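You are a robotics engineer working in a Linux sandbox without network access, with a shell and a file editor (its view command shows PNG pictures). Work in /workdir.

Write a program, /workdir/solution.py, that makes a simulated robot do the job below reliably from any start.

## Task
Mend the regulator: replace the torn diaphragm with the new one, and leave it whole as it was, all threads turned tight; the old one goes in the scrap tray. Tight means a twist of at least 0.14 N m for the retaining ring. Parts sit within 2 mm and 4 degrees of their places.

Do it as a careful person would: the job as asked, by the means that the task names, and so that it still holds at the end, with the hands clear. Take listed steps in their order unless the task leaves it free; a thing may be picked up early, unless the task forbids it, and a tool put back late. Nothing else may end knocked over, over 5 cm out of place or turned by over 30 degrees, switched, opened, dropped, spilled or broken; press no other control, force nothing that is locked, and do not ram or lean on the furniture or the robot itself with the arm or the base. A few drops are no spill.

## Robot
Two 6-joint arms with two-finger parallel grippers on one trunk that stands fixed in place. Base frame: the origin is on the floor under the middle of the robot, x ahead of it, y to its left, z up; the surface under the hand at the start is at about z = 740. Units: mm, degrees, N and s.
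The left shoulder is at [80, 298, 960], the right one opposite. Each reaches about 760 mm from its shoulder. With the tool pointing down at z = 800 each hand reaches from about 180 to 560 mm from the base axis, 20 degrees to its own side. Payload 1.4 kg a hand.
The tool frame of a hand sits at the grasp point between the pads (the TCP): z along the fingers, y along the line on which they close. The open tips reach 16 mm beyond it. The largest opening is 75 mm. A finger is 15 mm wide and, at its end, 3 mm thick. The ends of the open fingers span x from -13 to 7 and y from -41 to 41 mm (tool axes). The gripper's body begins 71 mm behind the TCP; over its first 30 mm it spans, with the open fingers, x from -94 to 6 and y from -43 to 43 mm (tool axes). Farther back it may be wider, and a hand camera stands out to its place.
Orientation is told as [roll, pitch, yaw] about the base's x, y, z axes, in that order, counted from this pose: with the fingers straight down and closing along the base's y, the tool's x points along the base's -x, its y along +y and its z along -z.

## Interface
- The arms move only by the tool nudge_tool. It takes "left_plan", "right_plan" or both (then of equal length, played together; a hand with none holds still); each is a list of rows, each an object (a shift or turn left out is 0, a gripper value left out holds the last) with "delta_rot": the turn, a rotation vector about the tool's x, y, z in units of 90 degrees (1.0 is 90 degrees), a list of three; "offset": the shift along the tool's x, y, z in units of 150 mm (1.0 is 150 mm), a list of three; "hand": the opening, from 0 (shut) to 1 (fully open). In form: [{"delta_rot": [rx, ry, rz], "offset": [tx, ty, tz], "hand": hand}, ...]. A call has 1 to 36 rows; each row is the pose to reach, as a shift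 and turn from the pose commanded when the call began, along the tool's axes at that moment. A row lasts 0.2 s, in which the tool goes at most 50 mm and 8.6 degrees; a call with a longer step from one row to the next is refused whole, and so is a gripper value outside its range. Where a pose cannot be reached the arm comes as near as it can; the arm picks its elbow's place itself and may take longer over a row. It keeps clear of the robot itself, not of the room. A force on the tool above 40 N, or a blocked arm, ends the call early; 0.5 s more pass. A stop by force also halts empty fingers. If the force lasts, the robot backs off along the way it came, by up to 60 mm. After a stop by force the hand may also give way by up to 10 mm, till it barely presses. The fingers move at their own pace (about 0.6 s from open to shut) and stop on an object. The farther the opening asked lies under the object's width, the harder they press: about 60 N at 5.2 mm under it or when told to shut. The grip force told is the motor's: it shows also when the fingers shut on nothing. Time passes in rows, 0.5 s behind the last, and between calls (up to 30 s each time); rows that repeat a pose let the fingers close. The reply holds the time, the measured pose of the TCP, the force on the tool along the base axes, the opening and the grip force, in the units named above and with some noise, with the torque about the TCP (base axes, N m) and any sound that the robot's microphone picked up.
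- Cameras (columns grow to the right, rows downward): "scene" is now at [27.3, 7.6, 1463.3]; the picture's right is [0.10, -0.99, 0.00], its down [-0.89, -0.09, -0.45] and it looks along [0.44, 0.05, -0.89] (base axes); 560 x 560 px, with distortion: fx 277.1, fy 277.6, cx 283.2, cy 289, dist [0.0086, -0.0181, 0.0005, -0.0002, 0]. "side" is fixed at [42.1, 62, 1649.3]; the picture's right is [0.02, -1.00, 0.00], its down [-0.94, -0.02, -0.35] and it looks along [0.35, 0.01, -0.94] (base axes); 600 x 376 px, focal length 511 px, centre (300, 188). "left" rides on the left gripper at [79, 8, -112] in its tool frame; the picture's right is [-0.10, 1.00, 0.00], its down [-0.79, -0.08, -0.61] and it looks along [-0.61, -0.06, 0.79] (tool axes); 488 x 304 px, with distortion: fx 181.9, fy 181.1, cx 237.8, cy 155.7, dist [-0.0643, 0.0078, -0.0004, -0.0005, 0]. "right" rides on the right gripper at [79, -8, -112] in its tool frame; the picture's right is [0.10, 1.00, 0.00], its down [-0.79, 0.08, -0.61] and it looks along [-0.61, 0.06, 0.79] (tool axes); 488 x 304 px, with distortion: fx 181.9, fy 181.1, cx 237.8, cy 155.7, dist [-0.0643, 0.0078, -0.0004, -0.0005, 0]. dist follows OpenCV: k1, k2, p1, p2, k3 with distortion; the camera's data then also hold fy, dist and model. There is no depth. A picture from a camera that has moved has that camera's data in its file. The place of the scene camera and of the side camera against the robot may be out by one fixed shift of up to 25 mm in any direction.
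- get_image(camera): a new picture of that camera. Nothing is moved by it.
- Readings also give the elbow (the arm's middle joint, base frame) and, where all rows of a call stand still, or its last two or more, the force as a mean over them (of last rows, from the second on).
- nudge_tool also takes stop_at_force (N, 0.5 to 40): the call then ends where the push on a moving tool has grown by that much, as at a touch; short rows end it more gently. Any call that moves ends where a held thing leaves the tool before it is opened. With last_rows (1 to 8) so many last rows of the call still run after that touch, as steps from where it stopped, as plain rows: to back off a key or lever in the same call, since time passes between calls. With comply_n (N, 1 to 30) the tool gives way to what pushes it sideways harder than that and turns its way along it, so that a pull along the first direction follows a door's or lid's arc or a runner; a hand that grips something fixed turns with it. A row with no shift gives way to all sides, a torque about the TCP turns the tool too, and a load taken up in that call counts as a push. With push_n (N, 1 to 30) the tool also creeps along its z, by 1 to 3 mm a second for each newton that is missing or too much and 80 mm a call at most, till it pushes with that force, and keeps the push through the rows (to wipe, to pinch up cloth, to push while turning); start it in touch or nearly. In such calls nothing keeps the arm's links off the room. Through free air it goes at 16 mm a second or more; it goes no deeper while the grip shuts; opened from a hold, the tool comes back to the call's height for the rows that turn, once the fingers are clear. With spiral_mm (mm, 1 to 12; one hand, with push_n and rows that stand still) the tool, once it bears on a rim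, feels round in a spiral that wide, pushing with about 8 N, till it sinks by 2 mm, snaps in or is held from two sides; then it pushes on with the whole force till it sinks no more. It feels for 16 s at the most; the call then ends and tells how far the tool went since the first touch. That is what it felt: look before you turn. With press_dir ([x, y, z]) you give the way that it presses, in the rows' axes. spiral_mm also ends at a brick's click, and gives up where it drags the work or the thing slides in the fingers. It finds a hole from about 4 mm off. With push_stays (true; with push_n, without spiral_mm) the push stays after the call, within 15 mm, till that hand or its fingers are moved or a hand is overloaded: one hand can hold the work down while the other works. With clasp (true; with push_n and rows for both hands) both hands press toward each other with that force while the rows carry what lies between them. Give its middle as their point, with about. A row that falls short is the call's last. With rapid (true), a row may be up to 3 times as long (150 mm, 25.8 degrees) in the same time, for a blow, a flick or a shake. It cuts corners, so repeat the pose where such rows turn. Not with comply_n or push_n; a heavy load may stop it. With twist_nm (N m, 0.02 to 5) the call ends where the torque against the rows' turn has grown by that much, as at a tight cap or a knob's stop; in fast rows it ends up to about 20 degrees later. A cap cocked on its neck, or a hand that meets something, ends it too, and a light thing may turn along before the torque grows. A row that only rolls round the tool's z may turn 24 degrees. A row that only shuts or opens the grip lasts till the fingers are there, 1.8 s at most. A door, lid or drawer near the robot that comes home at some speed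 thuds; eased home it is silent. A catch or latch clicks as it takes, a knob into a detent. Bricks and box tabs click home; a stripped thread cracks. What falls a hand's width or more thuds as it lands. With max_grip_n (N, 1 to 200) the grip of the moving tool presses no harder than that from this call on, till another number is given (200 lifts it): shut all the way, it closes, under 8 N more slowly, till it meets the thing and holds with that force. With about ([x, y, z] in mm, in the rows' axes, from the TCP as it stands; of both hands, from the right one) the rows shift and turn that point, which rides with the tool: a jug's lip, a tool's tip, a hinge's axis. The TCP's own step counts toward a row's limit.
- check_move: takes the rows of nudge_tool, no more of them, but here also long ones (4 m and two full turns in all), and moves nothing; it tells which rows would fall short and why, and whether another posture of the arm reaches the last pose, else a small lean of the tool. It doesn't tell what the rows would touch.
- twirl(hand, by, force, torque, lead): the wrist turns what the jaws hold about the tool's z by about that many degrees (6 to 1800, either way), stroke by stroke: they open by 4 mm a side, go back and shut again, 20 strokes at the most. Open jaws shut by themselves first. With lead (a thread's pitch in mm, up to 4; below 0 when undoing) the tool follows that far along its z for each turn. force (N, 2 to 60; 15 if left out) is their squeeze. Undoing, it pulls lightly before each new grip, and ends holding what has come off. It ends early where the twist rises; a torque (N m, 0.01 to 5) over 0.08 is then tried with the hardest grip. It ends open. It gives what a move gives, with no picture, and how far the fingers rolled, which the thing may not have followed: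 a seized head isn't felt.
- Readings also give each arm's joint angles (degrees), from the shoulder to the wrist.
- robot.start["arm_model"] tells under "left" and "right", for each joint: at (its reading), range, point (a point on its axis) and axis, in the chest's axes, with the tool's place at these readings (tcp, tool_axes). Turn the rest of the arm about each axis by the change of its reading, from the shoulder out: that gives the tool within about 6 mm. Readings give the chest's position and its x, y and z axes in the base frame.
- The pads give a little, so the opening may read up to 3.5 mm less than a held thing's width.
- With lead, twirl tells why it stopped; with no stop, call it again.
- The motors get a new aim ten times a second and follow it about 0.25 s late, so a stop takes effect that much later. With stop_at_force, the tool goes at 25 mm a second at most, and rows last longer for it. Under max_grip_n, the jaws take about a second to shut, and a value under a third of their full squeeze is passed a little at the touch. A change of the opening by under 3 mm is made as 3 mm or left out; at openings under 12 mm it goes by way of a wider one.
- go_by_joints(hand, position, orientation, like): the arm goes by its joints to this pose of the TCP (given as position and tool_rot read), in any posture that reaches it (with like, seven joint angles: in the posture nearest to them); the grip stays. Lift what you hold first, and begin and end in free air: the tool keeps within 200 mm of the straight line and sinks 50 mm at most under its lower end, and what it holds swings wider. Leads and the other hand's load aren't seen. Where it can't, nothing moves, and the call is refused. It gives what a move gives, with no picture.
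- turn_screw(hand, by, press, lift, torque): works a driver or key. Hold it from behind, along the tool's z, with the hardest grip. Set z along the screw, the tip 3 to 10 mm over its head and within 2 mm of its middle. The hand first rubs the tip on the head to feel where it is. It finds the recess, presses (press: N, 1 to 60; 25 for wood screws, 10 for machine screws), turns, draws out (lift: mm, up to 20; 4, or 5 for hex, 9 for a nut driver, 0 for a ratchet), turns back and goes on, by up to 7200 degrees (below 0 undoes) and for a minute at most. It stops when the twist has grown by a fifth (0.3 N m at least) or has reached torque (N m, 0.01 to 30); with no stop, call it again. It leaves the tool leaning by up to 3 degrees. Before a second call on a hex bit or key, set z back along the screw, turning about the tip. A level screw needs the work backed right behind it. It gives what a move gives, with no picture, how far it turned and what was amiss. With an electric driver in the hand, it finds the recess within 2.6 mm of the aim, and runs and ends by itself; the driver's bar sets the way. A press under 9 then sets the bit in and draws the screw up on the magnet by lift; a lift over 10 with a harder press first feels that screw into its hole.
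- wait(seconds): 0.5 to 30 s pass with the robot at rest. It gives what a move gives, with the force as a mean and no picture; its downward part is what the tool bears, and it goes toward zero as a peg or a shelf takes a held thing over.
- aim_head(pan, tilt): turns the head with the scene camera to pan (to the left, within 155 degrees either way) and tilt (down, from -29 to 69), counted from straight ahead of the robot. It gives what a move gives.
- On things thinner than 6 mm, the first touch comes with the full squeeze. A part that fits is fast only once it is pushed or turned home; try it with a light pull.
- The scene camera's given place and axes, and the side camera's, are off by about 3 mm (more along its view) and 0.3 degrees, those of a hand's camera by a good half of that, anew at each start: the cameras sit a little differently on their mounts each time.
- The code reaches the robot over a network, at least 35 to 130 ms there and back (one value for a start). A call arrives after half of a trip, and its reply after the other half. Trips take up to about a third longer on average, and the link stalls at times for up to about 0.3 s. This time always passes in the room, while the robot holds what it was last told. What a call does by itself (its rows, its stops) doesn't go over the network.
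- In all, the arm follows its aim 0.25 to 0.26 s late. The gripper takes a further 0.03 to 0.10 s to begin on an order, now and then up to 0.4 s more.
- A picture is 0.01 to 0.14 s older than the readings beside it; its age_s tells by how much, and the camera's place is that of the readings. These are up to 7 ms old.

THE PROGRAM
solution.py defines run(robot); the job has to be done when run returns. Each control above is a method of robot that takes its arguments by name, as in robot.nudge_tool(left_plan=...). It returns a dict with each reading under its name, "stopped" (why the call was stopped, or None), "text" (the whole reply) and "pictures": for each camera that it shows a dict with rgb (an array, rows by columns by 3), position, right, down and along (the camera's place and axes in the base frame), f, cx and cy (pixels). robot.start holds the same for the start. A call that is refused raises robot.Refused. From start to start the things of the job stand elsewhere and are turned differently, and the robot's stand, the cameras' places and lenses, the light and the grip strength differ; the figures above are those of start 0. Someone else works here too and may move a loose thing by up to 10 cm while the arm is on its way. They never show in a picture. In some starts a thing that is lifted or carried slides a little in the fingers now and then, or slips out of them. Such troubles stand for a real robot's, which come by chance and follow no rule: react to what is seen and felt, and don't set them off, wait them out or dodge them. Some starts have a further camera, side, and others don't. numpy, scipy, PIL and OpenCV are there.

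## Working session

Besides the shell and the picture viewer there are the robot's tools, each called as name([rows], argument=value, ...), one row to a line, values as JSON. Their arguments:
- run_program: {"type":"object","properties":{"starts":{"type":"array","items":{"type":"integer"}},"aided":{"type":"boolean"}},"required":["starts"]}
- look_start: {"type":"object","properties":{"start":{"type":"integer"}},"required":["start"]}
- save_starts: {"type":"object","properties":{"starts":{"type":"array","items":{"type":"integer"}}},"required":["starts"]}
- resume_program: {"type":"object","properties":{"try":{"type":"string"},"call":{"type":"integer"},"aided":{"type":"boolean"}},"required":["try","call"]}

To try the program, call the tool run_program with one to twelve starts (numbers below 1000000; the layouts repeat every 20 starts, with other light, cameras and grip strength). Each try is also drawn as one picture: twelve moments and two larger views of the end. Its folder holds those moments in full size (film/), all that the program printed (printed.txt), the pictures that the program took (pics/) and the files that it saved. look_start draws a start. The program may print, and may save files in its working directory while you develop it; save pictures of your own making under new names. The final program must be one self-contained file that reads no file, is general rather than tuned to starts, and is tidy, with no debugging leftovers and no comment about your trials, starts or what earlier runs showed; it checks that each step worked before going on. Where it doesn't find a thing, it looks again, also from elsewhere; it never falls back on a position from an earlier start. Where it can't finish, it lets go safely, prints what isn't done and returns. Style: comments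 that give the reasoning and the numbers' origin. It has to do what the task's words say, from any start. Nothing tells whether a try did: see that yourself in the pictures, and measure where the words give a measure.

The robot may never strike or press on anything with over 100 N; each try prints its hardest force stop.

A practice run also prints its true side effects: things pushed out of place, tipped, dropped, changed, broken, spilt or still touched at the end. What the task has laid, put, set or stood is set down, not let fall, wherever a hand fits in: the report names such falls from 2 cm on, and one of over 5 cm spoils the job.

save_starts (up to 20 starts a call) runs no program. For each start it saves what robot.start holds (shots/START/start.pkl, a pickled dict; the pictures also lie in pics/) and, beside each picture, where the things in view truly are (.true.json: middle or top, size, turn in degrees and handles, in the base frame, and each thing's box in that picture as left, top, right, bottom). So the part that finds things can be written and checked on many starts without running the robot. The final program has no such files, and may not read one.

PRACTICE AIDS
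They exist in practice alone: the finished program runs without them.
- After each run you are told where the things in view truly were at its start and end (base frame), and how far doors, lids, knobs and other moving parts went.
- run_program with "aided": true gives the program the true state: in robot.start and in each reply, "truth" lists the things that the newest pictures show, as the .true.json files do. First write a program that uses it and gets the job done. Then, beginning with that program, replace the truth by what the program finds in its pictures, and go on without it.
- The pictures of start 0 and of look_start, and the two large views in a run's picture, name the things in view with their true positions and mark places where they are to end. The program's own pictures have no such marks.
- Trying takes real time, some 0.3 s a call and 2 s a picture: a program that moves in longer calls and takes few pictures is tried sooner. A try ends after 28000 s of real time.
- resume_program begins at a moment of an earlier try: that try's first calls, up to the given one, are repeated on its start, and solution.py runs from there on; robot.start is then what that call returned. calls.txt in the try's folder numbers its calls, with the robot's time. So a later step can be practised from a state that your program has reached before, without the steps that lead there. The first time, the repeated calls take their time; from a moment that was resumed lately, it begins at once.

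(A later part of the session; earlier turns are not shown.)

```bash
cd /workdir; python3 -c "
import json,pickle,glob
for s in range(20):
    d=pickle.load(open(f'shots/{s}/start.pkl','rb'))
    print(s,list(d['pictures']),d['left_position'],d['right_position'],d['chest position'] if 'chest position' in d else '')
    seen={}
    for f in glob.glob(f'shots/{s}/pics/*.true.json'):
        t=json.load(open(f))
        for o in (t if isinstance(t,list) else t['things']):
            seen[o['name']]={k:v for k,v in o.items() if k not in('name','box')}
    for k,v in sorted(seen.items()): print('    ',k,v)
" | head -220
```

```text
0 ['scene', 'right', 'left', 'side'] [333.7, 261.8, 999.0] [266.4, -64.8, 1019.2] [-0.1, 0.1, 960.0]
     new diaphragm {'centre': [325.0, 205.0, 771.0], 'size': [46.0, 46.0, 13.0], 'yaw': 90.0, 'tilt': 0, 'foot_top_z': [765.0, 778.0]}
     purge cover {'centre': [380.0, 70.0, 792.0], 'size': [46.0, 46.0, 21.0], 'yaw': -90.0, 'tilt': 0, 'foot_top_z': [782.0, 803.0]}
     regulator case {'centre': [363.0, 68.0, 769.0], 'size': [91.0, 92.0, 36.0], 'yaw': -90.0, 'tilt': 0, 'foot_top_z': [751.0, 787.0]}
     regulator job board {'centre': [355.0, 70.0, 752.0], 'size': [560.0, 280.0, 25.0], 'yaw': -90.0, 'tilt': 0, 'foot_top_z': [740.0, 765.0]}
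     regulator leaflet {'centre': [645.0, 73.0, 873.0], 'size': [420.0, 193.0, 265.0], 'yaw': -94.0, 'tilt': 0, 'foot_top_z': [740.0, 1005.0]}
     retaining ring {'centre': [380.0, 70.0, 785.0], 'size': [59.0, 59.0, 14.0], 'yaw': -90.0, 'tilt': 0, 'foot_top_z': [778.0, 792.0]}
     scrap {'top': [410.0, -125.0, 755.0], 'size': [104.0, 84.0], 'yaw': -90.0}
     scrap tray {'centre': [410.0, -125.0, 765.0], 'size': [110.0, 90.0, 28.0], 'yaw': -90.0, 'tilt': 0, 'foot_top_z': [751.0, 779.0]}
1 ['scene', 'right', 'left', 'side'] [305.5, 137.0, 974.6] [309.7, -123.5, 975.0] [0.0, 0.0, 959.8]
     blue hose {'centre': [552.0, -405.0, 744.0], 'corners': [[497.0, -377.0, 743.0], [492.0, -428.0, 743.0], [633.0, -437.0, 747.0], [633.0, -373.0, 747.0]], 'top_z': 747.0}
     new diaphragm {'centre': [375.0, 155.0, 771.0], 'size': [46.0, 46.0, 13.0], 'yaw': 90.0, 'tilt': 0, 'foot_top_z': [765.0, 778.0]}
     purge cover {'centre': [430.0, 20.0, 792.0], 'size': [46.0, 46.0, 21.0], 'yaw': -90.0, 'tilt': 0, 'foot_top_z': [782.0, 803.0]}
     regulator case {'centre': [413.0, 18.0, 769.0], 'size': [91.0, 92.0, 36.0], 'yaw': -90.0, 'tilt': 0, 'foot_top_z': [751.0, 787.0]}
     regulator job board {'centre': [405.0, 20.0, 752.0], 'size': [560.0, 280.0, 25.0], 'yaw': -90.0, 'tilt': 0, 'foot_top_z': [740.0, 765.0]}
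     regulator leaflet {'centre': [690.0, -54.0, 873.0], 'size': [420.0, 193.0, 265.0], 'yaw': -87.0, 'tilt': 0, 'foot_top_z': [740.0, 1005.0]}
     retaining ring {'centre': [430.0, 20.0, 785.0], 'size': [59.0, 59.0, 14.0], 'yaw': -90.0, 'tilt': 0, 'foot_top_z': [778.0, 792.0]}
     scrap {'top': [460.0, -175.0, 755.0], 'size': [104.0, 84.0], 'yaw': -90.0}
     scrap tray {'centre': [460.0, -175.0, 765.0], 'size': [110.0, 90.0, 28.0], 'yaw': -90.0, 'tilt': 0, 'foot_top_z': [751.0, 779.0]}
2 ['scene', 'right', 'left', 'side'] [328.7, 219.7, 975.0] [268.7, -39.5, 974.1] [-0.0, 0.0, 960.2]
     blue hose {'centre': [452.0, -355.0, 744.0], 'corners': [[397.0, -327.0, 743.0], [392.0, -378.0, 743.0], [533.0, -387.0, 747.0], [533.0, -323.0, 747.0]], 'top_z': 747.0}
     new diaphragm {'centre': [275.0, 205.0, 771.0], 'size': [46.0, 46.0, 13.0], 'yaw': 90.0, 'tilt': 0, 'foot_top_z': [765.0, 778.0]}
     purge cover {'centre': [330.0, 70.0, 792.0], 'size': [46.0, 46.0, 21.0], 'yaw': -90.0, 'tilt': 0, 'foot_top_z': [782.0, 803.0]}
     regulator case {'centre': [313.0, 68.0, 769.0], 'size': [91.0, 92.0, 36.0], 'yaw': -90.0, 'tilt': 0, 'foot_top_z': [751.0, 787.0]}
     regulator job board {'centre': [305.0, 70.0, 752.0], 'size': [560.0, 280.0, 25.0], 'yaw': -90.0, 'tilt': 0, 'foot_top_z': [740.0, 765.0]}
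     regulator leaflet {'centre': [606.0, 88.0, 873.0], 'size': [420.0, 193.0, 265.0], 'yaw': -96.0, 'tilt': 0, 'foot_top_z': [740.0, 1005.0]}
     retaining ring {'centre': [330.0, 70.0, 785.0], 'size': [59.0, 59.0, 14.0], 'yaw': -90.0, 'tilt': 0, 'foot_top_z': [778.0, 792.0]}
     scrap {'top': [360.0, -125.0, 755.0], 'size': [104.0, 84.0], 'yaw': -90.0}
     scrap tray {'centre': [360.0, -125.0, 765.0], 'size': [110.0, 90.0, 28.0], 'yaw': -90.0, 'tilt': 0, 'foot_top_z': [751.0, 779.0]}
3 ['scene', 'right', 'left', 'side'] [297.7, 150.9, 1009.4] [303.4, -129.8, 974.9] [-0.0, -0.1, 959.9]
     blue hose {'centre': [552.0, -405.0, 744.0], 'corners': [[497.0, -377.0, 743.0], [492.0, -428.0, 743.0], [633.0, -437.0, 747.0], [633.0, -373.0, 747.0]], 'top_z': 747.0}
     new diaphragm {'centre': [375.0, 155.0, 771.0], 'size': [46.0, 46.0, 13.0], 'yaw': 90.0, 'tilt': 0, 'foot_top_z': [765.0, 778.0]}
     purge cover {'centre': [430.0, 20.0, 792.0], 'size': [46.0, 46.0, 21.0], 'yaw': -90.0, 'tilt': 0, 'foot_top_z': [782.0, 803.0]}
     regulator case {'centre': [413.0, 18.0, 769.0], 'size': [91.0, 92.0, 36.0], 'yaw': -90.0, 'tilt': 0, 'foot_top_z': [751.0, 787.0]}
     regulator job board {'centre': [405.0, 20.0, 752.0], 'size': [560.0, 280.0, 25.0], 'yaw': -90.0, 'tilt': 0, 'foot_top_z': [740.0, 765.0]}
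     regulator leaflet {'centre': [671.0, -79.0, 873.0], 'size': [420.0, 193.0, 265.0], 'yaw': -92.0, 'tilt': 0, 'foot_top_z': [740.0, 1005.0]}
     retaining ring {'centre': [430.0, 20.0, 785.0], 'size': [59.0, 59.0, 14.0], 'yaw': -90.0, 'tilt': 0, 'foot_top_z': [778.0, 792.0]}
     scrap {'top': [460.0, -175.0, 755.0], 'size': [104.0, 84.0], 'yaw': -90.0}
     scrap tray {'centre': [460.0, -175.0, 765.0], 'size': [110.0, 90.0, 28.0], 'yaw': -90.0, 'tilt': 0, 'foot_top_z': [751.0, 779.0]}
4 ['scene', 'right', 'left', 'side'] [265.5, 68.8, 975.0] [304.5, -136.1, 1008.4] [-0.1, -0.1, 960.1]
     new diaphragm {'centre': [425.0, 105.0, 771.0], 'size': [46.0, 46.0, 13.0], 'yaw': 90.0, 'tilt': 0, 'foot_top_z': [765.0, 778.0]}
     purge cover {'centre': [480.0, -30.0, 792.0], 'size': [46.0, 46.0, 21.0], 'yaw': -90.0, 'tilt': 0, 'foot_top_z': [782.0, 803.0]}
     regulator case {'centre': [463.0, -32.0, 769.0], 'size': [91.0, 92.0, 36.0], 'yaw': -90.0, 'tilt': 0, 'foot_top_z': [751.0, 787.0]}
     regulator job board {'centre': [455.0, -30.0, 752.0], 'size': [560.0, 280.0, 25.0], 'yaw': -90.0, 'tilt': 0, 'foot_top_z': [740.0, 765.0]}
     retaining ring {'centre': [480.0, -30.0, 785.0], 'size': [59.0, 59.0, 14.0], 'yaw': -90.0, 'tilt': 0, 'foot_top_z': [778.0, 792.0]}
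     scrap {'top': [510.0, -225.0, 755.0], 'size': [104.0, 84.0], 'yaw': -90.0}
     scrap tray {'centre': [510.0, -225.0, 765.0], 'size': [110.0, 90.0, 28.0], 'yaw': -90.0, 'tilt': 0, 'foot_top_z': [751.0, 779.0]}
5 ['scene', 'right', 'left', 'side'] [298.9, 152.3, 975.1] [306.5, -133.6, 1006.9] [-0.1, 0.1, 960.1]
     new diaphragm {'centre': [425.0, 155.0, 771.0], 'size': [46.0, 46.0, 13.0], 'yaw': 90.0, 'tilt': 0, 'foot_top_z': [765.0, 778.0]}
     purge cover {'centre': [480.0, 20.0, 792.0], 'size': [46.0, 46.0, 21.0], 'yaw': -90.0, 'tilt': 0, 'foot_top_z': [782.0, 803.0]}
     regulator case {'centre': [463.0, 18.0, 769.0], 'size': [91.0, 92.0, 36.0], 'yaw': -90.0, 'tilt': 0, 'foot_top_z': [751.0, 787.0]}
     regulator job board {'centre': [455.0, 20.0, 752.0], 'size': [560.0, 280.0, 25.0], 'yaw': -90.0, 'tilt': 0, 'foot_top_z': [740.0, 765.0]}
     retaining ring {'centre': [480.0, 20.0, 785.0], 'size': [59.0, 59.0, 14.0], 'yaw': -90.0, 'tilt': 0, 'foot_top_z': [778.0, 792.0]}
     scrap {'top': [510.0, -175.0, 755.0], 'size': [104.0, 84.0], 'yaw': -90.0}
     scrap tray {'centre': [510.0, -175.0, 765.0], 'size': [110.0, 90.0, 28.0], 'yaw': -90.0, 'tilt': 0, 'foot_top_z': [751.0, 779.0]}
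6 ['scene', 'right', 'left', 'side'] [316.8, 104.4, 975.2] [304.6, -142.8, 972.6] [0.1, 0.0, 960.0]
     blue hose {'centre': [502.0, -455.0, 744.0], 'corners': [[447.0, -427.0, 743.0], [442.0, -478.0, 743.0], [583.0, -487.0, 747.0], [583.0, -423.0, 747.0]], 'top_z': 747.0}
     new diaphragm {'centre': [325.0, 105.0, 771.0], 'size': [46.0, 46.0, 13.0], 'yaw': 90.0, 'tilt': 0, 'foot_top_z': [765.0, 778.0]}
     purge cover {'centre': [380.0, -30.0, 792.0], 'size': [46.0, 46.0, 21.0], 'yaw': -90.0, 'tilt': 0, 'foot_top_z': [782.0, 803.0]}
     regulator case {'centre': [363.0, -32.0, 769.0], 'size': [91.0, 92.0, 36.0], 'yaw': -90.0, 'tilt': 0, 'foot_top_z': [751.0, 787.0]}
     regulator job board {'centre': [355.0, -30.0, 752.0], 'size': [560.0, 280.0, 25.0], 'yaw': -90.0, 'tilt': 0, 'foot_top_z': [740.0, 765.0]}
     regulator leaflet {'centre': [641.0, -131.0, 873.0], 'size': [420.0, 193.0, 265.0], 'yaw': -86.0, 'tilt': 0, 'foot_top_z': [740.0, 1005.0]}
     retaining ring {'centre': [380.0, -30.0, 785.0], 'size': [59.0, 59.0, 14.0], 'yaw': -90.0, 'tilt': 0, 'foot_top_z': [778.0, 792.0]}
     scrap {'top': [410.0, -225.0, 755.0], 'size': [104.0, 84.0], 'yaw': -90.0}
     scrap tray {'centre': [410.0, -225.0, 765.0], 'size': [110.0, 90.0, 28.0], 'yaw': -90.0, 'tilt': 0, 'foot_top_z': [751.0, 779.0]}
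7 ['scene', 'right', 'left', 'side'] [319.3, 103.9, 975.0] [334.6, -210.4, 974.5] [0.1, -0.0, 960.0]
     blue hose {'centre': [452.0, -455.0, 744.0], 'corners': [[397.0, -427.0, 743.0], [392.0, -478.0, 743.0], [533.0, -487.0, 747.0], [533.0, -423.0, 747.0]], 'top_z': 747.0}
     blue hose plug {'centre': [557.0, -487.0, 747.0], 'size': [16.0, 14.0, 51.0], 'yaw': -90.0, 'tilt': 90, 'foot_top_z': [740.0, 754.0]}
     new diaphragm {'centre': [275.0, 105.0, 771.0], 'size': [46.0, 46.0, 13.0], 'yaw': 90.0, 'tilt': 0, 'foot_top_z': [765.0, 778.0]}
     purge cover {'centre': [330.0, -30.0, 792.0], 'size': [46.0, 46.0, 21.0], 'yaw': -90.0, 'tilt': 0, 'foot_top_z': [782.0, 803.0]}
     red hose {'centre': [452.0, -573.0, 744.0], 'corners': [[385.0, -554.0, 743.0], [387.0, -591.0, 743.0], [533.0, -605.0, 747.0], [533.0, -541.0, 747.0]], 'top_z': 747.0}
     regulator case {'centre': [313.0, -32.0, 769.0], 'size': [91.0, 92.0, 36.0], 'yaw': -90.0, 'tilt': 0, 'foot_top_z': [751.0, 787.0]}
     regulator job board {'centre': [305.0, -30.0, 752.0], 'size': [560.0, 280.0, 25.0], 'yaw': -90.0, 'tilt': 0, 'foot_top_z': [740.0, 765.0]}
     regulator leaflet {'centre': [621.0, -66.0, 873.0], 'size': [420.0, 193.0, 265.0], 'yaw': -84.0, 'tilt': 0, 'foot_top_z': [740.0, 1005.0]}
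     retaining ring {'centre': [330.0, -30.0, 785.0], 'size': [59.0, 59.0, 14.0], 'yaw': -90.0, 'tilt': 0, 'foot_top_z': [778.0, 792.0]}
     scrap {'top': [360.0, -225.0, 755.0], 'size': [104.0, 84.0], 'yaw': -90.0}
     scrap tray {'centre': [360.0, -225.0, 765.0], 'size': [110.0, 90.0, 28.0], 'yaw': -90.0, 'tilt': 0, 'foot_top_z': [751.0, 779.0]}
8 ['scene', 'right', 'left', 'side'] [289.5, 270.5, 974.4] [272.4, -10.8, 973.9] [0.0, 0.1, 959.9]
     blue hose {'centre': [502.0, -305.0, 744.0], 'corners': [[447.0, -277.0, 743.0], [442.0, -328.0, 743.0], [583.0, -337.0, 747.0], [583.0, -273.0, 747.0]], 'top_z': 747.0}
     new diaphragm {'centre': [325.0, 255.0, 771.0], 'size': [46.0, 46.0, 13.0], 'yaw': 90.0, 'tilt': 0, 'foot_top_z': [765.0, 778.0]}
     purge cover {'centre': [380.0, 120.0, 792.0], 'size': [46.0, 46.0, 21.0], 'yaw': -90.0, 'tilt': 0, 'foot_top_z': [782.0, 803.0]}
     regulator case {'centre': [363.0, 118.0, 769.0], 'size': [91.0, 92.0, 36.0], 'yaw': -90.0, 'tilt': 0, 'foot_top_z': [751.0, 787.0]}
     regulator job board {'centre': [355.0, 120.0, 752.0], 'size': [560.0, 280.0, 25.0], 'yaw': -90.0, 'tilt': 0, 'foot_top_z': [740.0, 765.0]}
     regulator leaflet {'centre': [624.0, 91.0, 873.0], 'size': [420.0, 193.0, 265.0], 'yaw': -92.0, 'tilt': 0, 'foot_top_z': [740.0, 1005.0]}
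     retaining ring {'centre': [380.0, 120.0, 785.0], 'size': [59.0, 59.0, 14.0], 'yaw': -90.0, 'tilt': 0, 'foot_top_z': [778.0, 792.0]}
     scrap {'top': [410.0, -75.0, 755.0], 'size': [104.0, 84.0], 'yaw': -90.0}
     scrap tray {'centre': [410.0, -75.0, 765.0], 'size': [110.0, 90.0, 28.0], 'yaw': -90.0, 'tilt': 0, 'foot_top_z': [751.0, 779.0]}
9 ['scene', 'right', 'left', 'side'] [293.7, 160.3, 1005.2] [260.2, -89.1, 1023.7] [0.1, -0.0, 960.0]
     new diaphragm {'centre': [425.0, 205.0, 771.0], 'size': [46.0, 46.0, 13.0], 'yaw': 90.0, 'tilt': 0, 'foot_top_z': [765.0, 778.0]}
     purge cover {'centre': [480.0, 70.0, 792.0], 'size': [46.0, 46.0, 21.0], 'yaw': -90.0, 'tilt': 0, 'foot_top_z': [782.0, 803.0]}
     regulator case {'centre': [463.0, 68.0, 769.0], 'size': [91.0, 92.0, 36.0], 'yaw': -90.0, 'tilt': 0, 'foot_top_z': [751.0, 787.0]}
     regulator job board {'centre': [455.0, 70.0, 752.0], 'size': [560.0, 280.0, 25.0], 'yaw': -90.0, 'tilt': 0, 'foot_top_z': [740.0, 765.0]}
     retaining ring {'centre': [480.0, 70.0, 785.0], 'size': [59.0, 59.0, 14.0], 'yaw': -90.0, 'tilt': 0, 'foot_top_z': [778.0, 792.0]}
     scrap {'top': [510.0, -125.0, 755.0], 'size': [104.0, 84.0], 'yaw': -90.0}
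     scrap tray {'centre': [510.0, -125.0, 765.0], 'size': [110.0, 90.0, 28.0], 'yaw': -90.0, 'tilt': 0, 'foot_top_z': [751.0, 779.0]}
10 ['scene', 'right', 'left', 'side'] [315.4, 108.3, 975.1] [343.7, -234.3, 1006.4] [0.0, 0.0, 959.8]
     blue hose {'centre': [502.0, -455.0, 744.0], 'corners': [[447.0, -427.0, 743.0], [442.0, -478.0, 743.0], [583.0, -487.0, 747.0], [583.0, -423.0, 747.0]], 'top_z': 747.0}
     blue hose plug {'centre': [607.0, -487.0, 747.0], 'size': [16.0, 14.0, 51.0], 'yaw': -90.0, 'tilt': 90, 'foot_top_z': [740.0, 754.0]}
     new diaphragm {'centre': [325.0, 105.0, 771.0], 'size': [46.0, 46.0, 13.0], 'yaw': 90.0, 'tilt': 0, 'foot_top_z': [765.0, 778.0]}
     purge cover {'centre': [380.0, -30.0, 792.0], 'size': [46.0, 46.0, 21.0], 'yaw': -90.0, 'tilt': 0, 'foot_top_z': [782.0, 803.0]}
     regulator case {'centre': [363.0, -32.0, 769.0], 'size': [91.0, 92.0, 36.0], 'yaw': -90.0, 'tilt': 0, 'foot_top_z': [751.0, 787.0]}
     regulator job board {'centre': [355.0, -30.0, 752.0], 'size': [560.0, 280.0, 25.0], 'yaw': -90.0, 'tilt': 0, 'foot_top_z': [740.0, 765.0]}
     regulator leaflet {'centre': [611.0, -90.0, 873.0], 'size': [420.0, 193.0, 265.0], 'yaw': -91.0, 'tilt': 0, 'foot_top_z': [740.0, 1005.0]}
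     retaining ring {'centre': [380.0, -30.0, 785.0], 'size': [59.0, 59.0, 14.0], 'yaw': -90.0, 'tilt': 0, 'foot_top_z': [778.0, 792.0]}
     scrap {'top': [410.0, -225.0, 755.0], 'size': [104.0, 84.0], 'yaw': -90.0}
     scrap tray {'centre': [410.0, -225.0, 765.0], 'size': [110.0, 90.0, 28.0], 'yaw': -90.0, 'tilt': 0, 'foot_top_z': [751.0, 779.0]}
11 ['scene', 'right', 'left', 'side'] [252.6, 109.8, 1026.5] [280.0, -183.1, 1014.0] [0.0, -0.1, 960.1]
     new diaphragm {'centre': [425.0, 105.0, 771.0], 'size': [46.0, 46.0, 13.0], 'yaw': 90.0, 'tilt': 0, 'foot_top_z': [765.0, 778.0]}
     purge cover {'centre': [480.0, -30.0, 792.0], 'size': [46.0, 46.0, 21.0], 'yaw': -90.0, 'tilt': 0, 'foot_top_z': [782.0, 803.0]}
     regulator case {'centre': [463.0, -32.0, 769.0], 'size': [91.0, 92.0, 36.0], 'yaw': -90.0, 'tilt': 0, 'foot_top_z': [751.0, 787.0]}
     regulator job board {'centre': [455.0, -30.0, 752.0], 'size': [560.0, 280.0, 25.0], 'yaw': -90.0, 'tilt': 0, 'foot_top_z': [740.0, 765.0]}
     retaining ring {'centre': [480.0, -30.0, 785.0], 'size': [59.0, 59.0, 14.0], 'yaw': -90.0, 'tilt': 0, 'foot_top_z': [778.0, 792.0]}
     scrap {'top': [510.0, -225.0, 755.0], 'size': [104.0, 84.0], 'yaw': -90.0}
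     scrap tray {'centre': [510.0, -225.0, 765.0], 'size': [110.0, 90.0, 28.0], 'yaw': -90.0, 'tilt': 0, 'foot_top_z': [751.0, 779.0]}
12 ['scene', 'right', 'left', 'side'] [297.9, 152.2, 975.1] [308.7, -128.0, 974.6] [-0.2, 0.1, 959.9]
     blue hose {'centre': [452.0, -405.0, 744.0], 'corners': [[397.0, -377.0, 743.0], [392.0, -428.0, 743.0], [533.0, -437.0, 747.0], [533.0, -373.0, 747.0]], 'top_z': 747.0}
     blue hose plug {'centre': [558.0, -373.0, 747.0], 'size': [16.0, 14.0, 51.0], 'yaw': -90.0, 'tilt': 90, 'foot_top_z': [740.0, 754.0]}
     new diaphragm {'centre': [275.0, 155.0, 771.0], 'size': [46.0, 46.0, 13.0], 'yaw': 90.0, 'tilt': 0, 'foot_top_z': [765.0, 778.0]}
     purge cover {'centre': [330.0, 20.0, 792.0], 'size': [46.0, 46.0, 21.0], 'yaw': -90.0, 'tilt': 0, 'foot_top_z': [782.0, 803.0]}
     regulator case {'centre': [313.0, 18.0, 769.0], 'size': [91.0, 92.0, 36.0], 'yaw': -90.0, 'tilt': 0, 'foot_top_z': [751.0, 787.0]}
     regulator job board {'centre': [305.0, 20.0, 752.0], 'size': [560.0, 280.0, 25.0], 'yaw': -90.0, 'tilt': 0, 'foot_top_z': [740.0, 765.0]}
     regulator leaflet {'centre': [600.0, 11.0, 873.0], 'size': [420.0, 193.0, 265.0], 'yaw': -92.0, 'tilt': 0, 'foot_top_z': [740.0, 1005.0]}
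     retaining ring {'centre': [330.0, 20.0, 785.0], 'size': [59.0, 59.0, 14.0], 'yaw': -90.0, 'tilt': 0, 'foot_top_z': [778.0, 792.0]}
     scrap {'top': [360.0, -175.0, 755.0], 'size': [104.0, 84.0], 'yaw': -90.0}
     scrap tray {'centre': [360.0, -175.0, 765.0], 'size': [110.0, 90.0, 28.0], 'yaw': -90.0, 'tilt': 0, 'foot_top_z': [751.0, 779.0]}
13 ['scene', 'right', 'left', 'side'] [346.2, 190.2, 975.1] [301.8, -141.4, 974.6] [0.1, 0.1, 960.0]
     blue hose {'centre': [552.0, -405.0, 744.0], 'corners': [[497.0, -377.0, 743.0], [492.0, -428.0, 743.0], [633.0, -437.0, 747.0], [633.0, -373.0, 747.0]], 'top_z': 747.0}
     new diaphragm {'centre': [375.0, 155.0, 771.0], 'size': [46.0, 46.0, 13.0], 'yaw': 90.0, 'tilt': 0, 'foot_top_z': [765.0, 778.0]}
     purge cover {'centre': [430.0, 20.0, 792.0], 'size': [46.0, 46.0, 21.0], 'yaw': -90.0, 'tilt': 0, 'foot_top_z': [782.0, 803.0]}
     regulator case {'centre': [413.0, 18.0, 769.0], 'size': [91.0, 92.0, 36.0], 'yaw': -90.0, 'tilt': 0, 'foot_top_z': [751.0, 787.0]}
     regulator job board {'centre': [405.0, 20.0, 752.0], 'size': [560.0, 280.0, 25.0], 'yaw': -90.0, 'tilt': 0, 'foot_top_z': [740.0, 765.0]}
     regulator leaflet {'centre': [670.0, 17.0, 873.0], 'size': [420.0, 193.0, 265.0], 'yaw': -90.0, 'tilt': 0, 'foot_top_z': [740.0, 1005.0]}
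     retaining ring {'centre': [430.0, 20.0, 785.0], 'size': [59.0, 59.0, 14.0], 'yaw': -90.0, 'tilt': 0, 'foot_top_z': [778.0, 792.0]}
     scrap {'top': [460.0, -175.0, 755.0], 'size': [104.0, 84.0], 'yaw': -90.0}
     scrap tray {'centre': [460.0, -175.0, 765.0], 'size': [110.0, 90.0, 28.0], 'yaw': -90.0, 'tilt': 0, 'foot_top_z': [751.0, 779.0]}
14 ['scene', 'right', 'left', 'side'] [296.6, 152.7, 1009.1] [255.3, -98.7, 1020.5] [0.1, 0.1, 960.0]
     new diaphragm {'centre': [425.0, 155.0, 771.0], 'size': [46.0, 46.0, 13.0], 'yaw': 90.0, 'tilt': 0, 'foot_top_z': [765.0, 778.0]}
     purge cover {'centre': [480.0, 20.0, 792.0], 'size': [46.0, 46.0, 21.0], 'yaw': -90.0, 'tilt': 0, 'foot_top_z': [782.0, 803.0]}
     regulator case {'centre': [463.0, 18.0, 769.0], 'size': [91.0, 92.0, 36.0], 'yaw': -90.0, 'tilt': 0, 'foot_top_z': [751.0, 787.0]}
     regulator job board {'centre': [455.0, 20.0, 752.0], 'size': [560.0, 280.0, 25.0], 'yaw': -90.0, 'tilt': 0, 'foot_top_z': [740.0, 765.0]}
     retaining ring {'centre': [480.0, 20.0, 785.0], 'size': [59.0, 59.0, 14.0], 'yaw': -90.0, 'tilt': 0, 'foot_top_z': [778.0, 792.0]}
     scrap {'top': [510.0, -175.0, 755.0], 'size': [104.0, 84.0], 'yaw': -90.0}
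     scrap tray {'centre': [510.0, -175.0, 765.0], 'size': [110.0, 90.0, 28.0], 'yaw': -90.0, 'tilt': 0, 'foot_top_z': [751.0, 779.0]}
15 ['scene', 'right', 'left', 'side'] [289.0, 167.3, 1025.5] [315.2, -109.4, 974.8] [0.0, -0.1, 960.1]
     blue hose {'centre': [452.0, -405.0, 744.0], 'corners': [[397.0, -377.0, 743.0], [392.0, -428.0, 743.0], [533.0, -437.0, 747.0], [533.0, -373.0, 747.0]], 'top_z': 747.0}
     blue hose plug {'centre': [557.0, -373.0, 747.0], 'size': [16.0, 14.0, 51.0], 'yaw': -90.0, 'tilt': 90, 'foot_top_z': [740.0, 754.0]}
     new diaphragm {'centre': [275.0, 155.0, 771.0], 'size': [46.0, 46.0, 13.0], 'yaw': 90.0, 'tilt': 0, 'foot_top_z': [765.0, 778.0]}
     purge cover {'centre': [330.0, 20.0, 792.0], 'size': [46.0, 46.0, 21.0], 'yaw': -90.0, 'tilt': 0, 'foot_top_z': [782.0, 803.0]}
     regulator case {'centre': [313.0, 18.0, 769.0], 'size': [91.0, 92.0, 36.0], 'yaw': -90.0, 'tilt': 0, 'foot_top_z': [751.0, 787.0]}
     regulator job board {'centre': [305.0, 20.0, 752.0], 'size': [560.0, 280.0, 25.0], 'yaw': -90.0, 'tilt': 0, 'foot_top_z': [740.0, 765.0]}
     regulator leaflet {'centre': [569.0, -4.0, 873.0], 'size': [420.0, 193.0, 265.0], 'yaw': -87.0, 'tilt': 0, 'foot_top_z': [740.0, 1005.0]}
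     retaining ring {'centre': [330.0, 20.0, 785.0], 'size': [59.0, 59.0, 14.0], 'yaw': -90.0, 'tilt': 0, 'foot_top_z': [778.0, 792.0]}
     scrap {'top': [360.0, -175.0, 755.0], 'size': [104.0, 84.0], 'yaw': -90.0}
     scrap tray {'centre': [360.0, -175.0, 765.0], 'size': [110.0, 90.0, 28.0], 'yaw': -90.0, 'tilt': 0, 'foot_top_z': [751.0, 779.0]}
16 ['scene', 'right', 'left', 'side'] [339.7, 196.9, 974.2] [260.7, -84.7, 1019.9] [0.0, 0.0, 959.9]
     new diaphragm {'centre': [275.0, 155.0, 771.0], 'size': [46.0, 46.0, 13.0], 'yaw': 90.0, 'tilt': 0, 'foot_top_z': [765.0, 778.0]}
     purge cover {'centre': [330.0, 20.0, 792.0], 'size': [46.0, 46.0, 21.0], 'yaw': -90.0, 'tilt': 0, 'foot_top_z': [782.0, 803.0]}
     regulator case {'centre': [313.0, 18.0, 769.0], 'size': [91.0, 92.0, 36.0], 'yaw': -90.0, 'tilt': 0, 'foot_top_z': [751.0, 787.0]}
     regulator job board {'centre': [305.0, 20.0, 752.0], 'size': [560.0, 280.0, 25.0], 'yaw': -90.0, 'tilt': 0, 'foot_top_z': [740.0, 765.0]}
     regulator leaflet {'centre': [610.0, -59.0, 873.0], 'size': [420.0, 193.0, 265.0], 'yaw': -94.0, 'tilt': 0, 'foot_top_z': [740.0, 1005.0]}
     retaining ring {'centre': [330.0, 20.0, 785.0], 'size': [59.0, 59.0, 14.0], 'yaw': -90.0, 'tilt': 0, 'foot_top_z': [778.0, 792.0]}
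     scrap {'top': [360.0, -175.0, 755.0], 'size': [104.0, 84.0], 'yaw': -90.0}
     scrap tray {'centre': [360.0, -175.0, 765.0], 'size': [110.0, 90.0, 28.0], 'yaw': -90.0, 'tilt': 0, 'foot_top_z': [751.0, 779.0]}
17 ['scene', 'right', 'left', 'side'] [293.9, 159.1, 974.9] [259.8, -82.5, 996.1] [-0.0, 0.1, 959.9]
     blue hose {'centre': [452.0, -355.0, 744.0], 'corners': [[397.0, -327.0, 743.0], [392.0, -378.0, 743.0], [533.0, -387.0, 747.0], [533.0, -323.0, 747.0]], 'top_z': 747.0}
     new diaphragm {'centre': [275.0, 205.0, 771.0], 'size': [46.0, 46.0, 13.0], 'yaw': 90.0, 'tilt': 0, 'foot_top_z': [765.0, 778.0]}
     purge cover {'centre': [330.0, 70.0, 792.0], 'size': [46.0, 46.0, 21.0], 'yaw': -90.0, 'tilt': 0, 'foot_top_z': [782.0, 803.0]}
     regulator case {'centre': [313.0, 68.0, 769.0], 'size': [91.0, 92.0, 36.0], 'yaw': -90.0, 'tilt': 0, 'foot_top_z': [751.0, 787.0]}
     regulator job board {'centre': [305.0, 70.0, 752.0], 'size': [560.0, 280.0, 25.0], 'yaw': -90.0, 'tilt': 0, 'foot_top_z': [740.0, 765.0]}
     regulator leaflet {'centre': [617.0, 37.0, 873.0], 'size': [420.0, 193.0, 265.0], 'yaw': -93.0, 'tilt': 0, 'foot_top_z': [740.0, 1005.0]}
     retaining ring {'centre': [330.0, 70.0, 785.0], 'size': [59.0, 59.0, 14.0], 'yaw': -90.0, 'tilt': 0, 'foot_top_z': [778.0, 792.0]}
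     scrap {'top': [360.0, -125.0, 755.0], 'size': [104.0, 84.0], 'yaw': -90.0}
     scrap tray {'centre': [360.0, -125.0, 765.0], 'size': [110.0, 90.0, 28.0], 'yaw': -90.0, 'tilt': 0, 'foot_top_z': [751.0, 779.0]}
18 ['scene', 'right', 'left', 'side'] [267.0, 55.3, 975.7] [308.0, -245.6, 974.7] [-0.1, -0.2, 959.9]
     new diaphragm {'centre': [425.0, 55.0, 771.0], 'size': [46.0, 46.0, 13.0], 'yaw': 90.0, 'tilt': 0, 'foot_top_z': [765.0, 778.0]}
     purge cover {'centre': [480.0, -80.0, 792.0], 'size': [46.0, 46.0, 21.0], 'yaw': -90.0, 'tilt': 0, 'foot_top_z': [782.0, 803.0]}
     regulator case {'centre': [463.0, -82.0, 769.0], 'size': [91.0, 92.0, 36.0], 'yaw': -90.0, 'tilt': 0, 'foot_top_z': [751.0, 787.0]}
     regulator job board {'centre': [455.0, -80.0, 752.0], 'size': [560.0, 280.0, 25.0], 'yaw': -90.0, 'tilt': 0, 'foot_top_z': [740.0, 765.0]}
     retaining ring {'centre': [480.0, -80.0, 785.0], 'size': [59.0, 59.0, 14.0], 'yaw': -90.0, 'tilt': 0, 'foot_top_z': [778.0, 792.0]}
     scrap {'top': [510.0, -275.0, 755.0], 'size': [104.0, 84.0], 'yaw': -90.0}
     scrap tray {'centre': [510.0, -275.0, 765.0], 'size': [110.0, 90.0, 28.0], 'yaw': -90.0, 'tilt': 0, 'foot_top_z': [751.0, 779.0]}
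19 ['scene', 'right', 'left', 'side'] [344.5, 193.0, 974.8] [270.7, -34.6, 974.9] [-0.0, 0.1, 959.9]
     blue hose {'centre': [452.0, -355.0, 744.0], 'corners': [[397.0, -327.0, 743.0], [392.0, -378.0, 743.0], [533.0, -387.0, 747.0], [533.0, -323.0, 747.0]], 'top_z': 747.0}
     new diaphragm {'centre': [275.0, 205.0, 771.0], 'size': [46.0, 46.0, 13.0], 'yaw': 90.0, 'tilt': 0, 'foot_top_z': [765.0, 778.0]}
     purge cover {'centre': [330.0, 70.0, 792.0], 'size': [46.0, 46.0, 21.0], 'yaw': -90.0, 'tilt': 0, 'foot_top_z': [782.0, 803.0]}
     regulator case {'centre': [313.0, 68.0, 769.0], 'size': [91.0, 92.0, 36.0], 'yaw': -90.0, 'tilt': 0, 'foot_top_z': [751.0, 787.0]}
     regulator job board {'centre': [305.0, 70.0, 752.0], 'size': [560.0, 280.0, 25.0], 'yaw': -90.0, 'tilt': 0, 'foot_top_z': [740.0, 765.0]}
     regulator leaflet {'centre': [616.0, 6.0, 873.0], 'size': [420.0, 193.0, 265.0], 'yaw': -78.0, 'tilt': 0, 'foot_top_z': [740.0, 1005.0]}
     retaining ring {'centre': [330.0, 70.0, 785.0], 'size': [59.0, 59.0, 14.0], 'yaw': -90.0, 'tilt': 0, 'foot_top_z': [778.0, 792.0]}
     scrap {'top': [360.0, -125.0, 755.0], 'size': [104.0, 84.0], 'yaw': -90.0}
     scrap tray {'centre': [360.0, -125.0, 765.0], 'size': [110.0, 90.0, 28.0], 'yaw': -90.0, 'tilt': 0, 'foot_top_z': [751.0, 779.0]}
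```

```bash
cd /workdir; mkdir -p tmp; python3 -c "
from PIL import Image
import numpy as np
ims=[Image.open(f'shots/{s}/pics/000_scene.png').crop((110,60,450,400)) for s in range(20)]
W=Image.new('RGB',(340*5,340*4))
for i,im in enumerate(ims): W.paste(im,(340*(i%5),340*(i//5)))
W.save('tmp/scenes.png')
ims=[Image.open(f'shots/{s}/pics/000_side.png') for s in range(12)]
W=Image.new('RGB',(600*3,376*4))
for i,im in enumerate(ims): W.paste(im,(600*(i%3),376*(i//3)))
W.save('tmp/sides.png')
"
```

```text
(no output)
```

View /workdir/tmp/scenes.png

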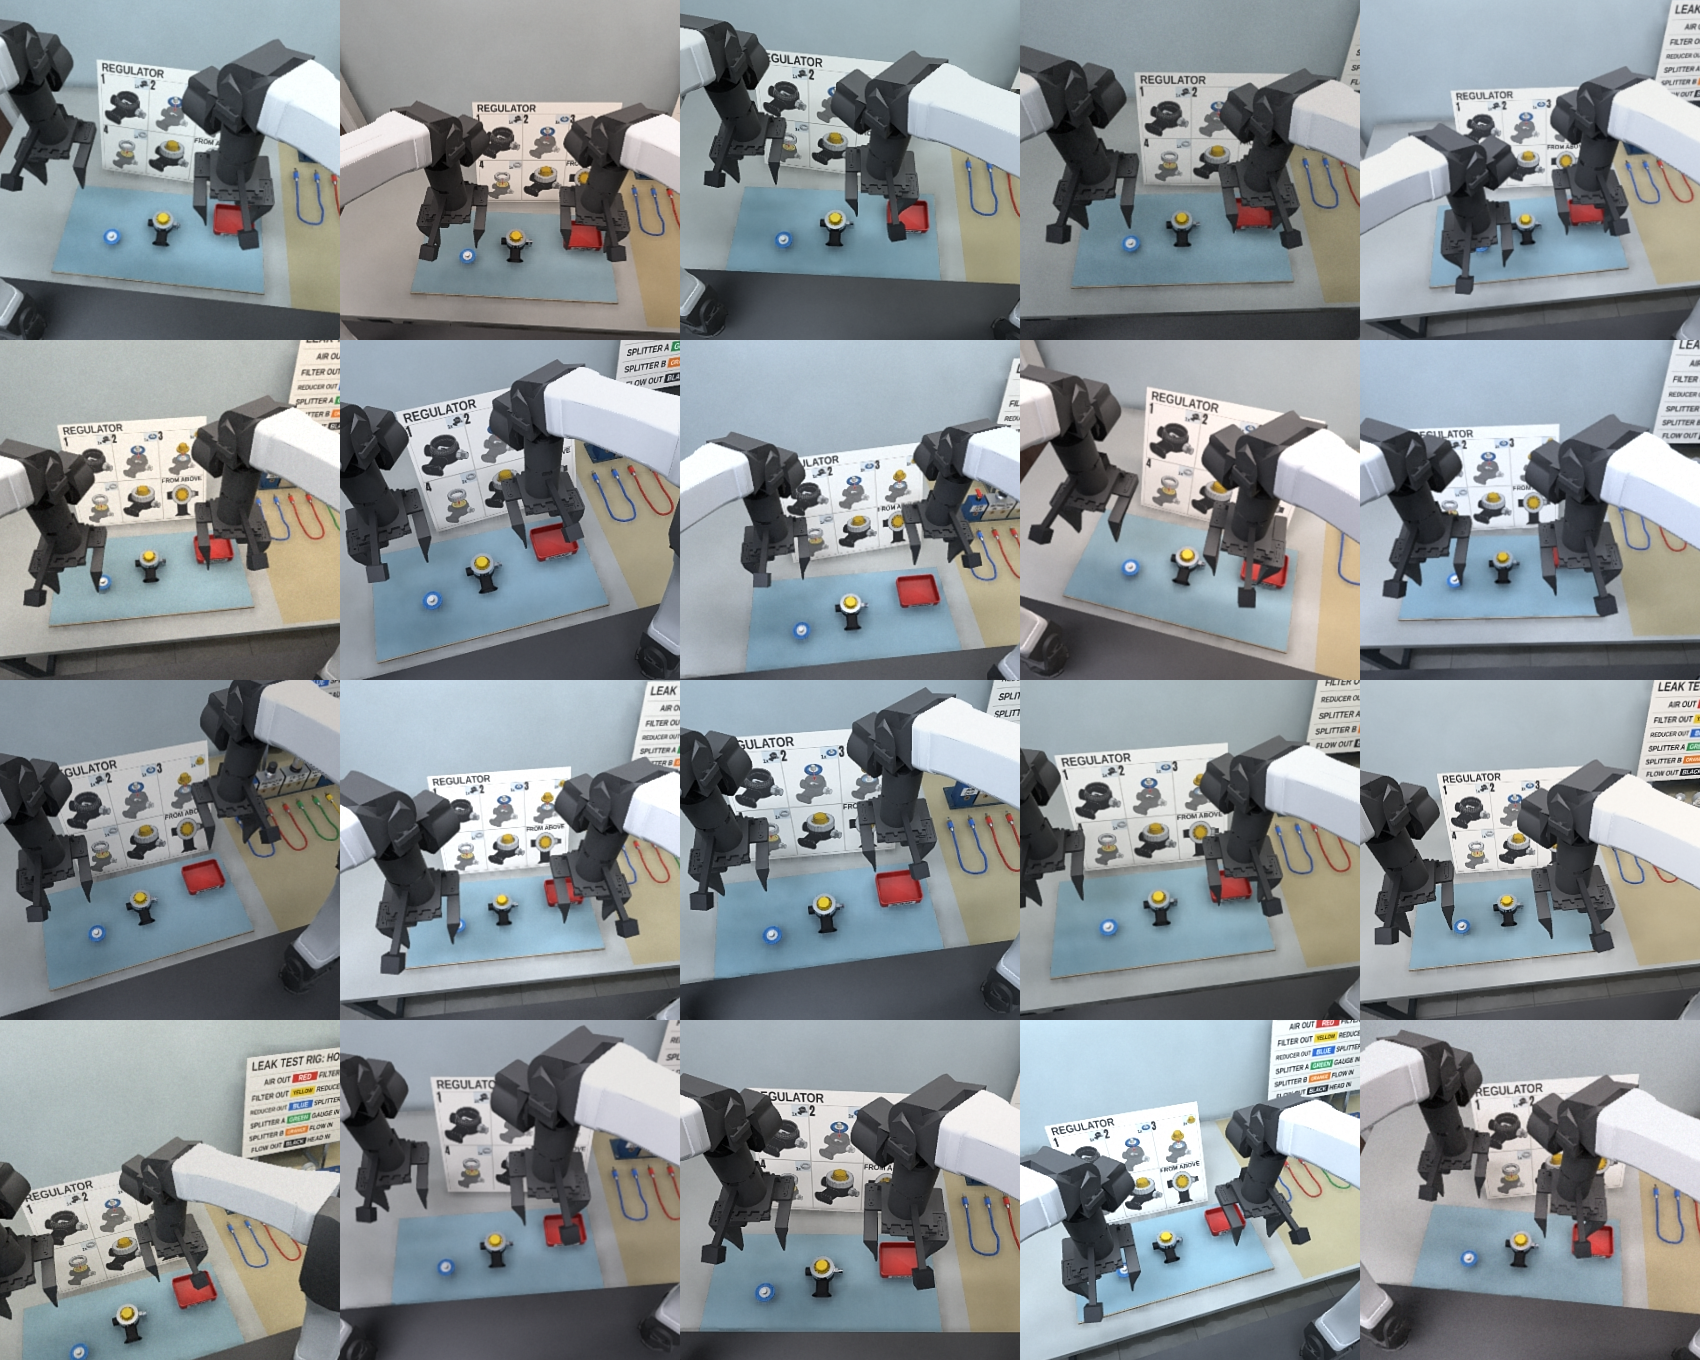

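View /workdir/tmp/sides.png

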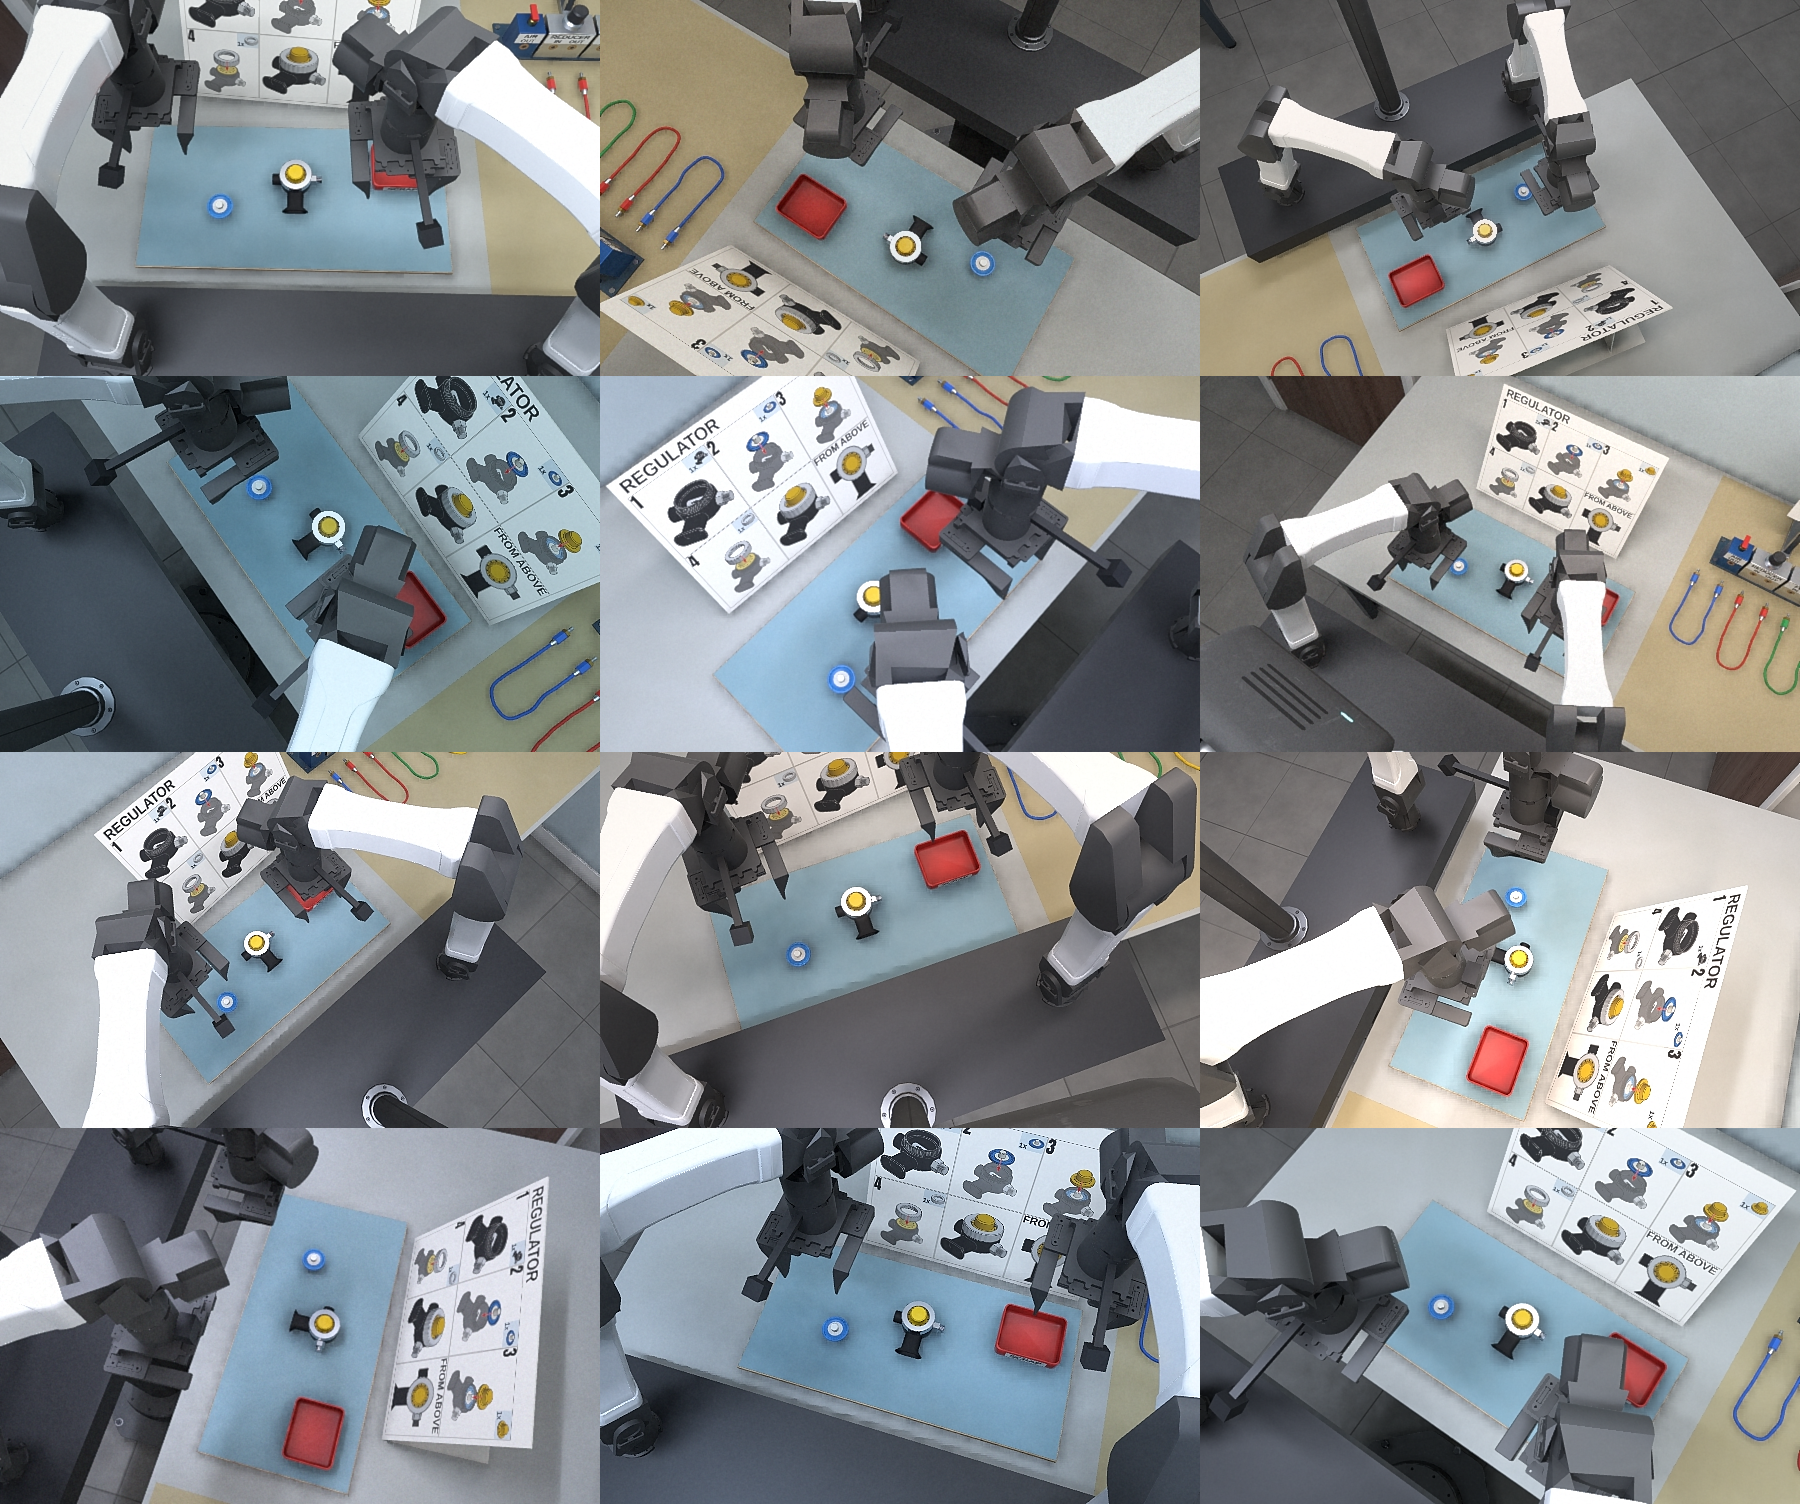

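```bash
cd /workdir; python3 -c "
from PIL import Image
a=Image.open('shots/4/pics/000_side.png').crop((0,0,320,240)).resize((1280,960),Image.LANCZOS)
a.save('tmp/a.png')
ims=[Image.open(f'shots/{s}/pics/000_side.png').crop((150,100,350,250)).resize((800,600),Image.LANCZOS) for s in (0,7)]
W=Image.new('RGB',(1600,600))
for i,im in enumerate(ims): W.paste(im,(800*i,0))
W.save('tmp/b.png')
"
```

```text
(no output)
```

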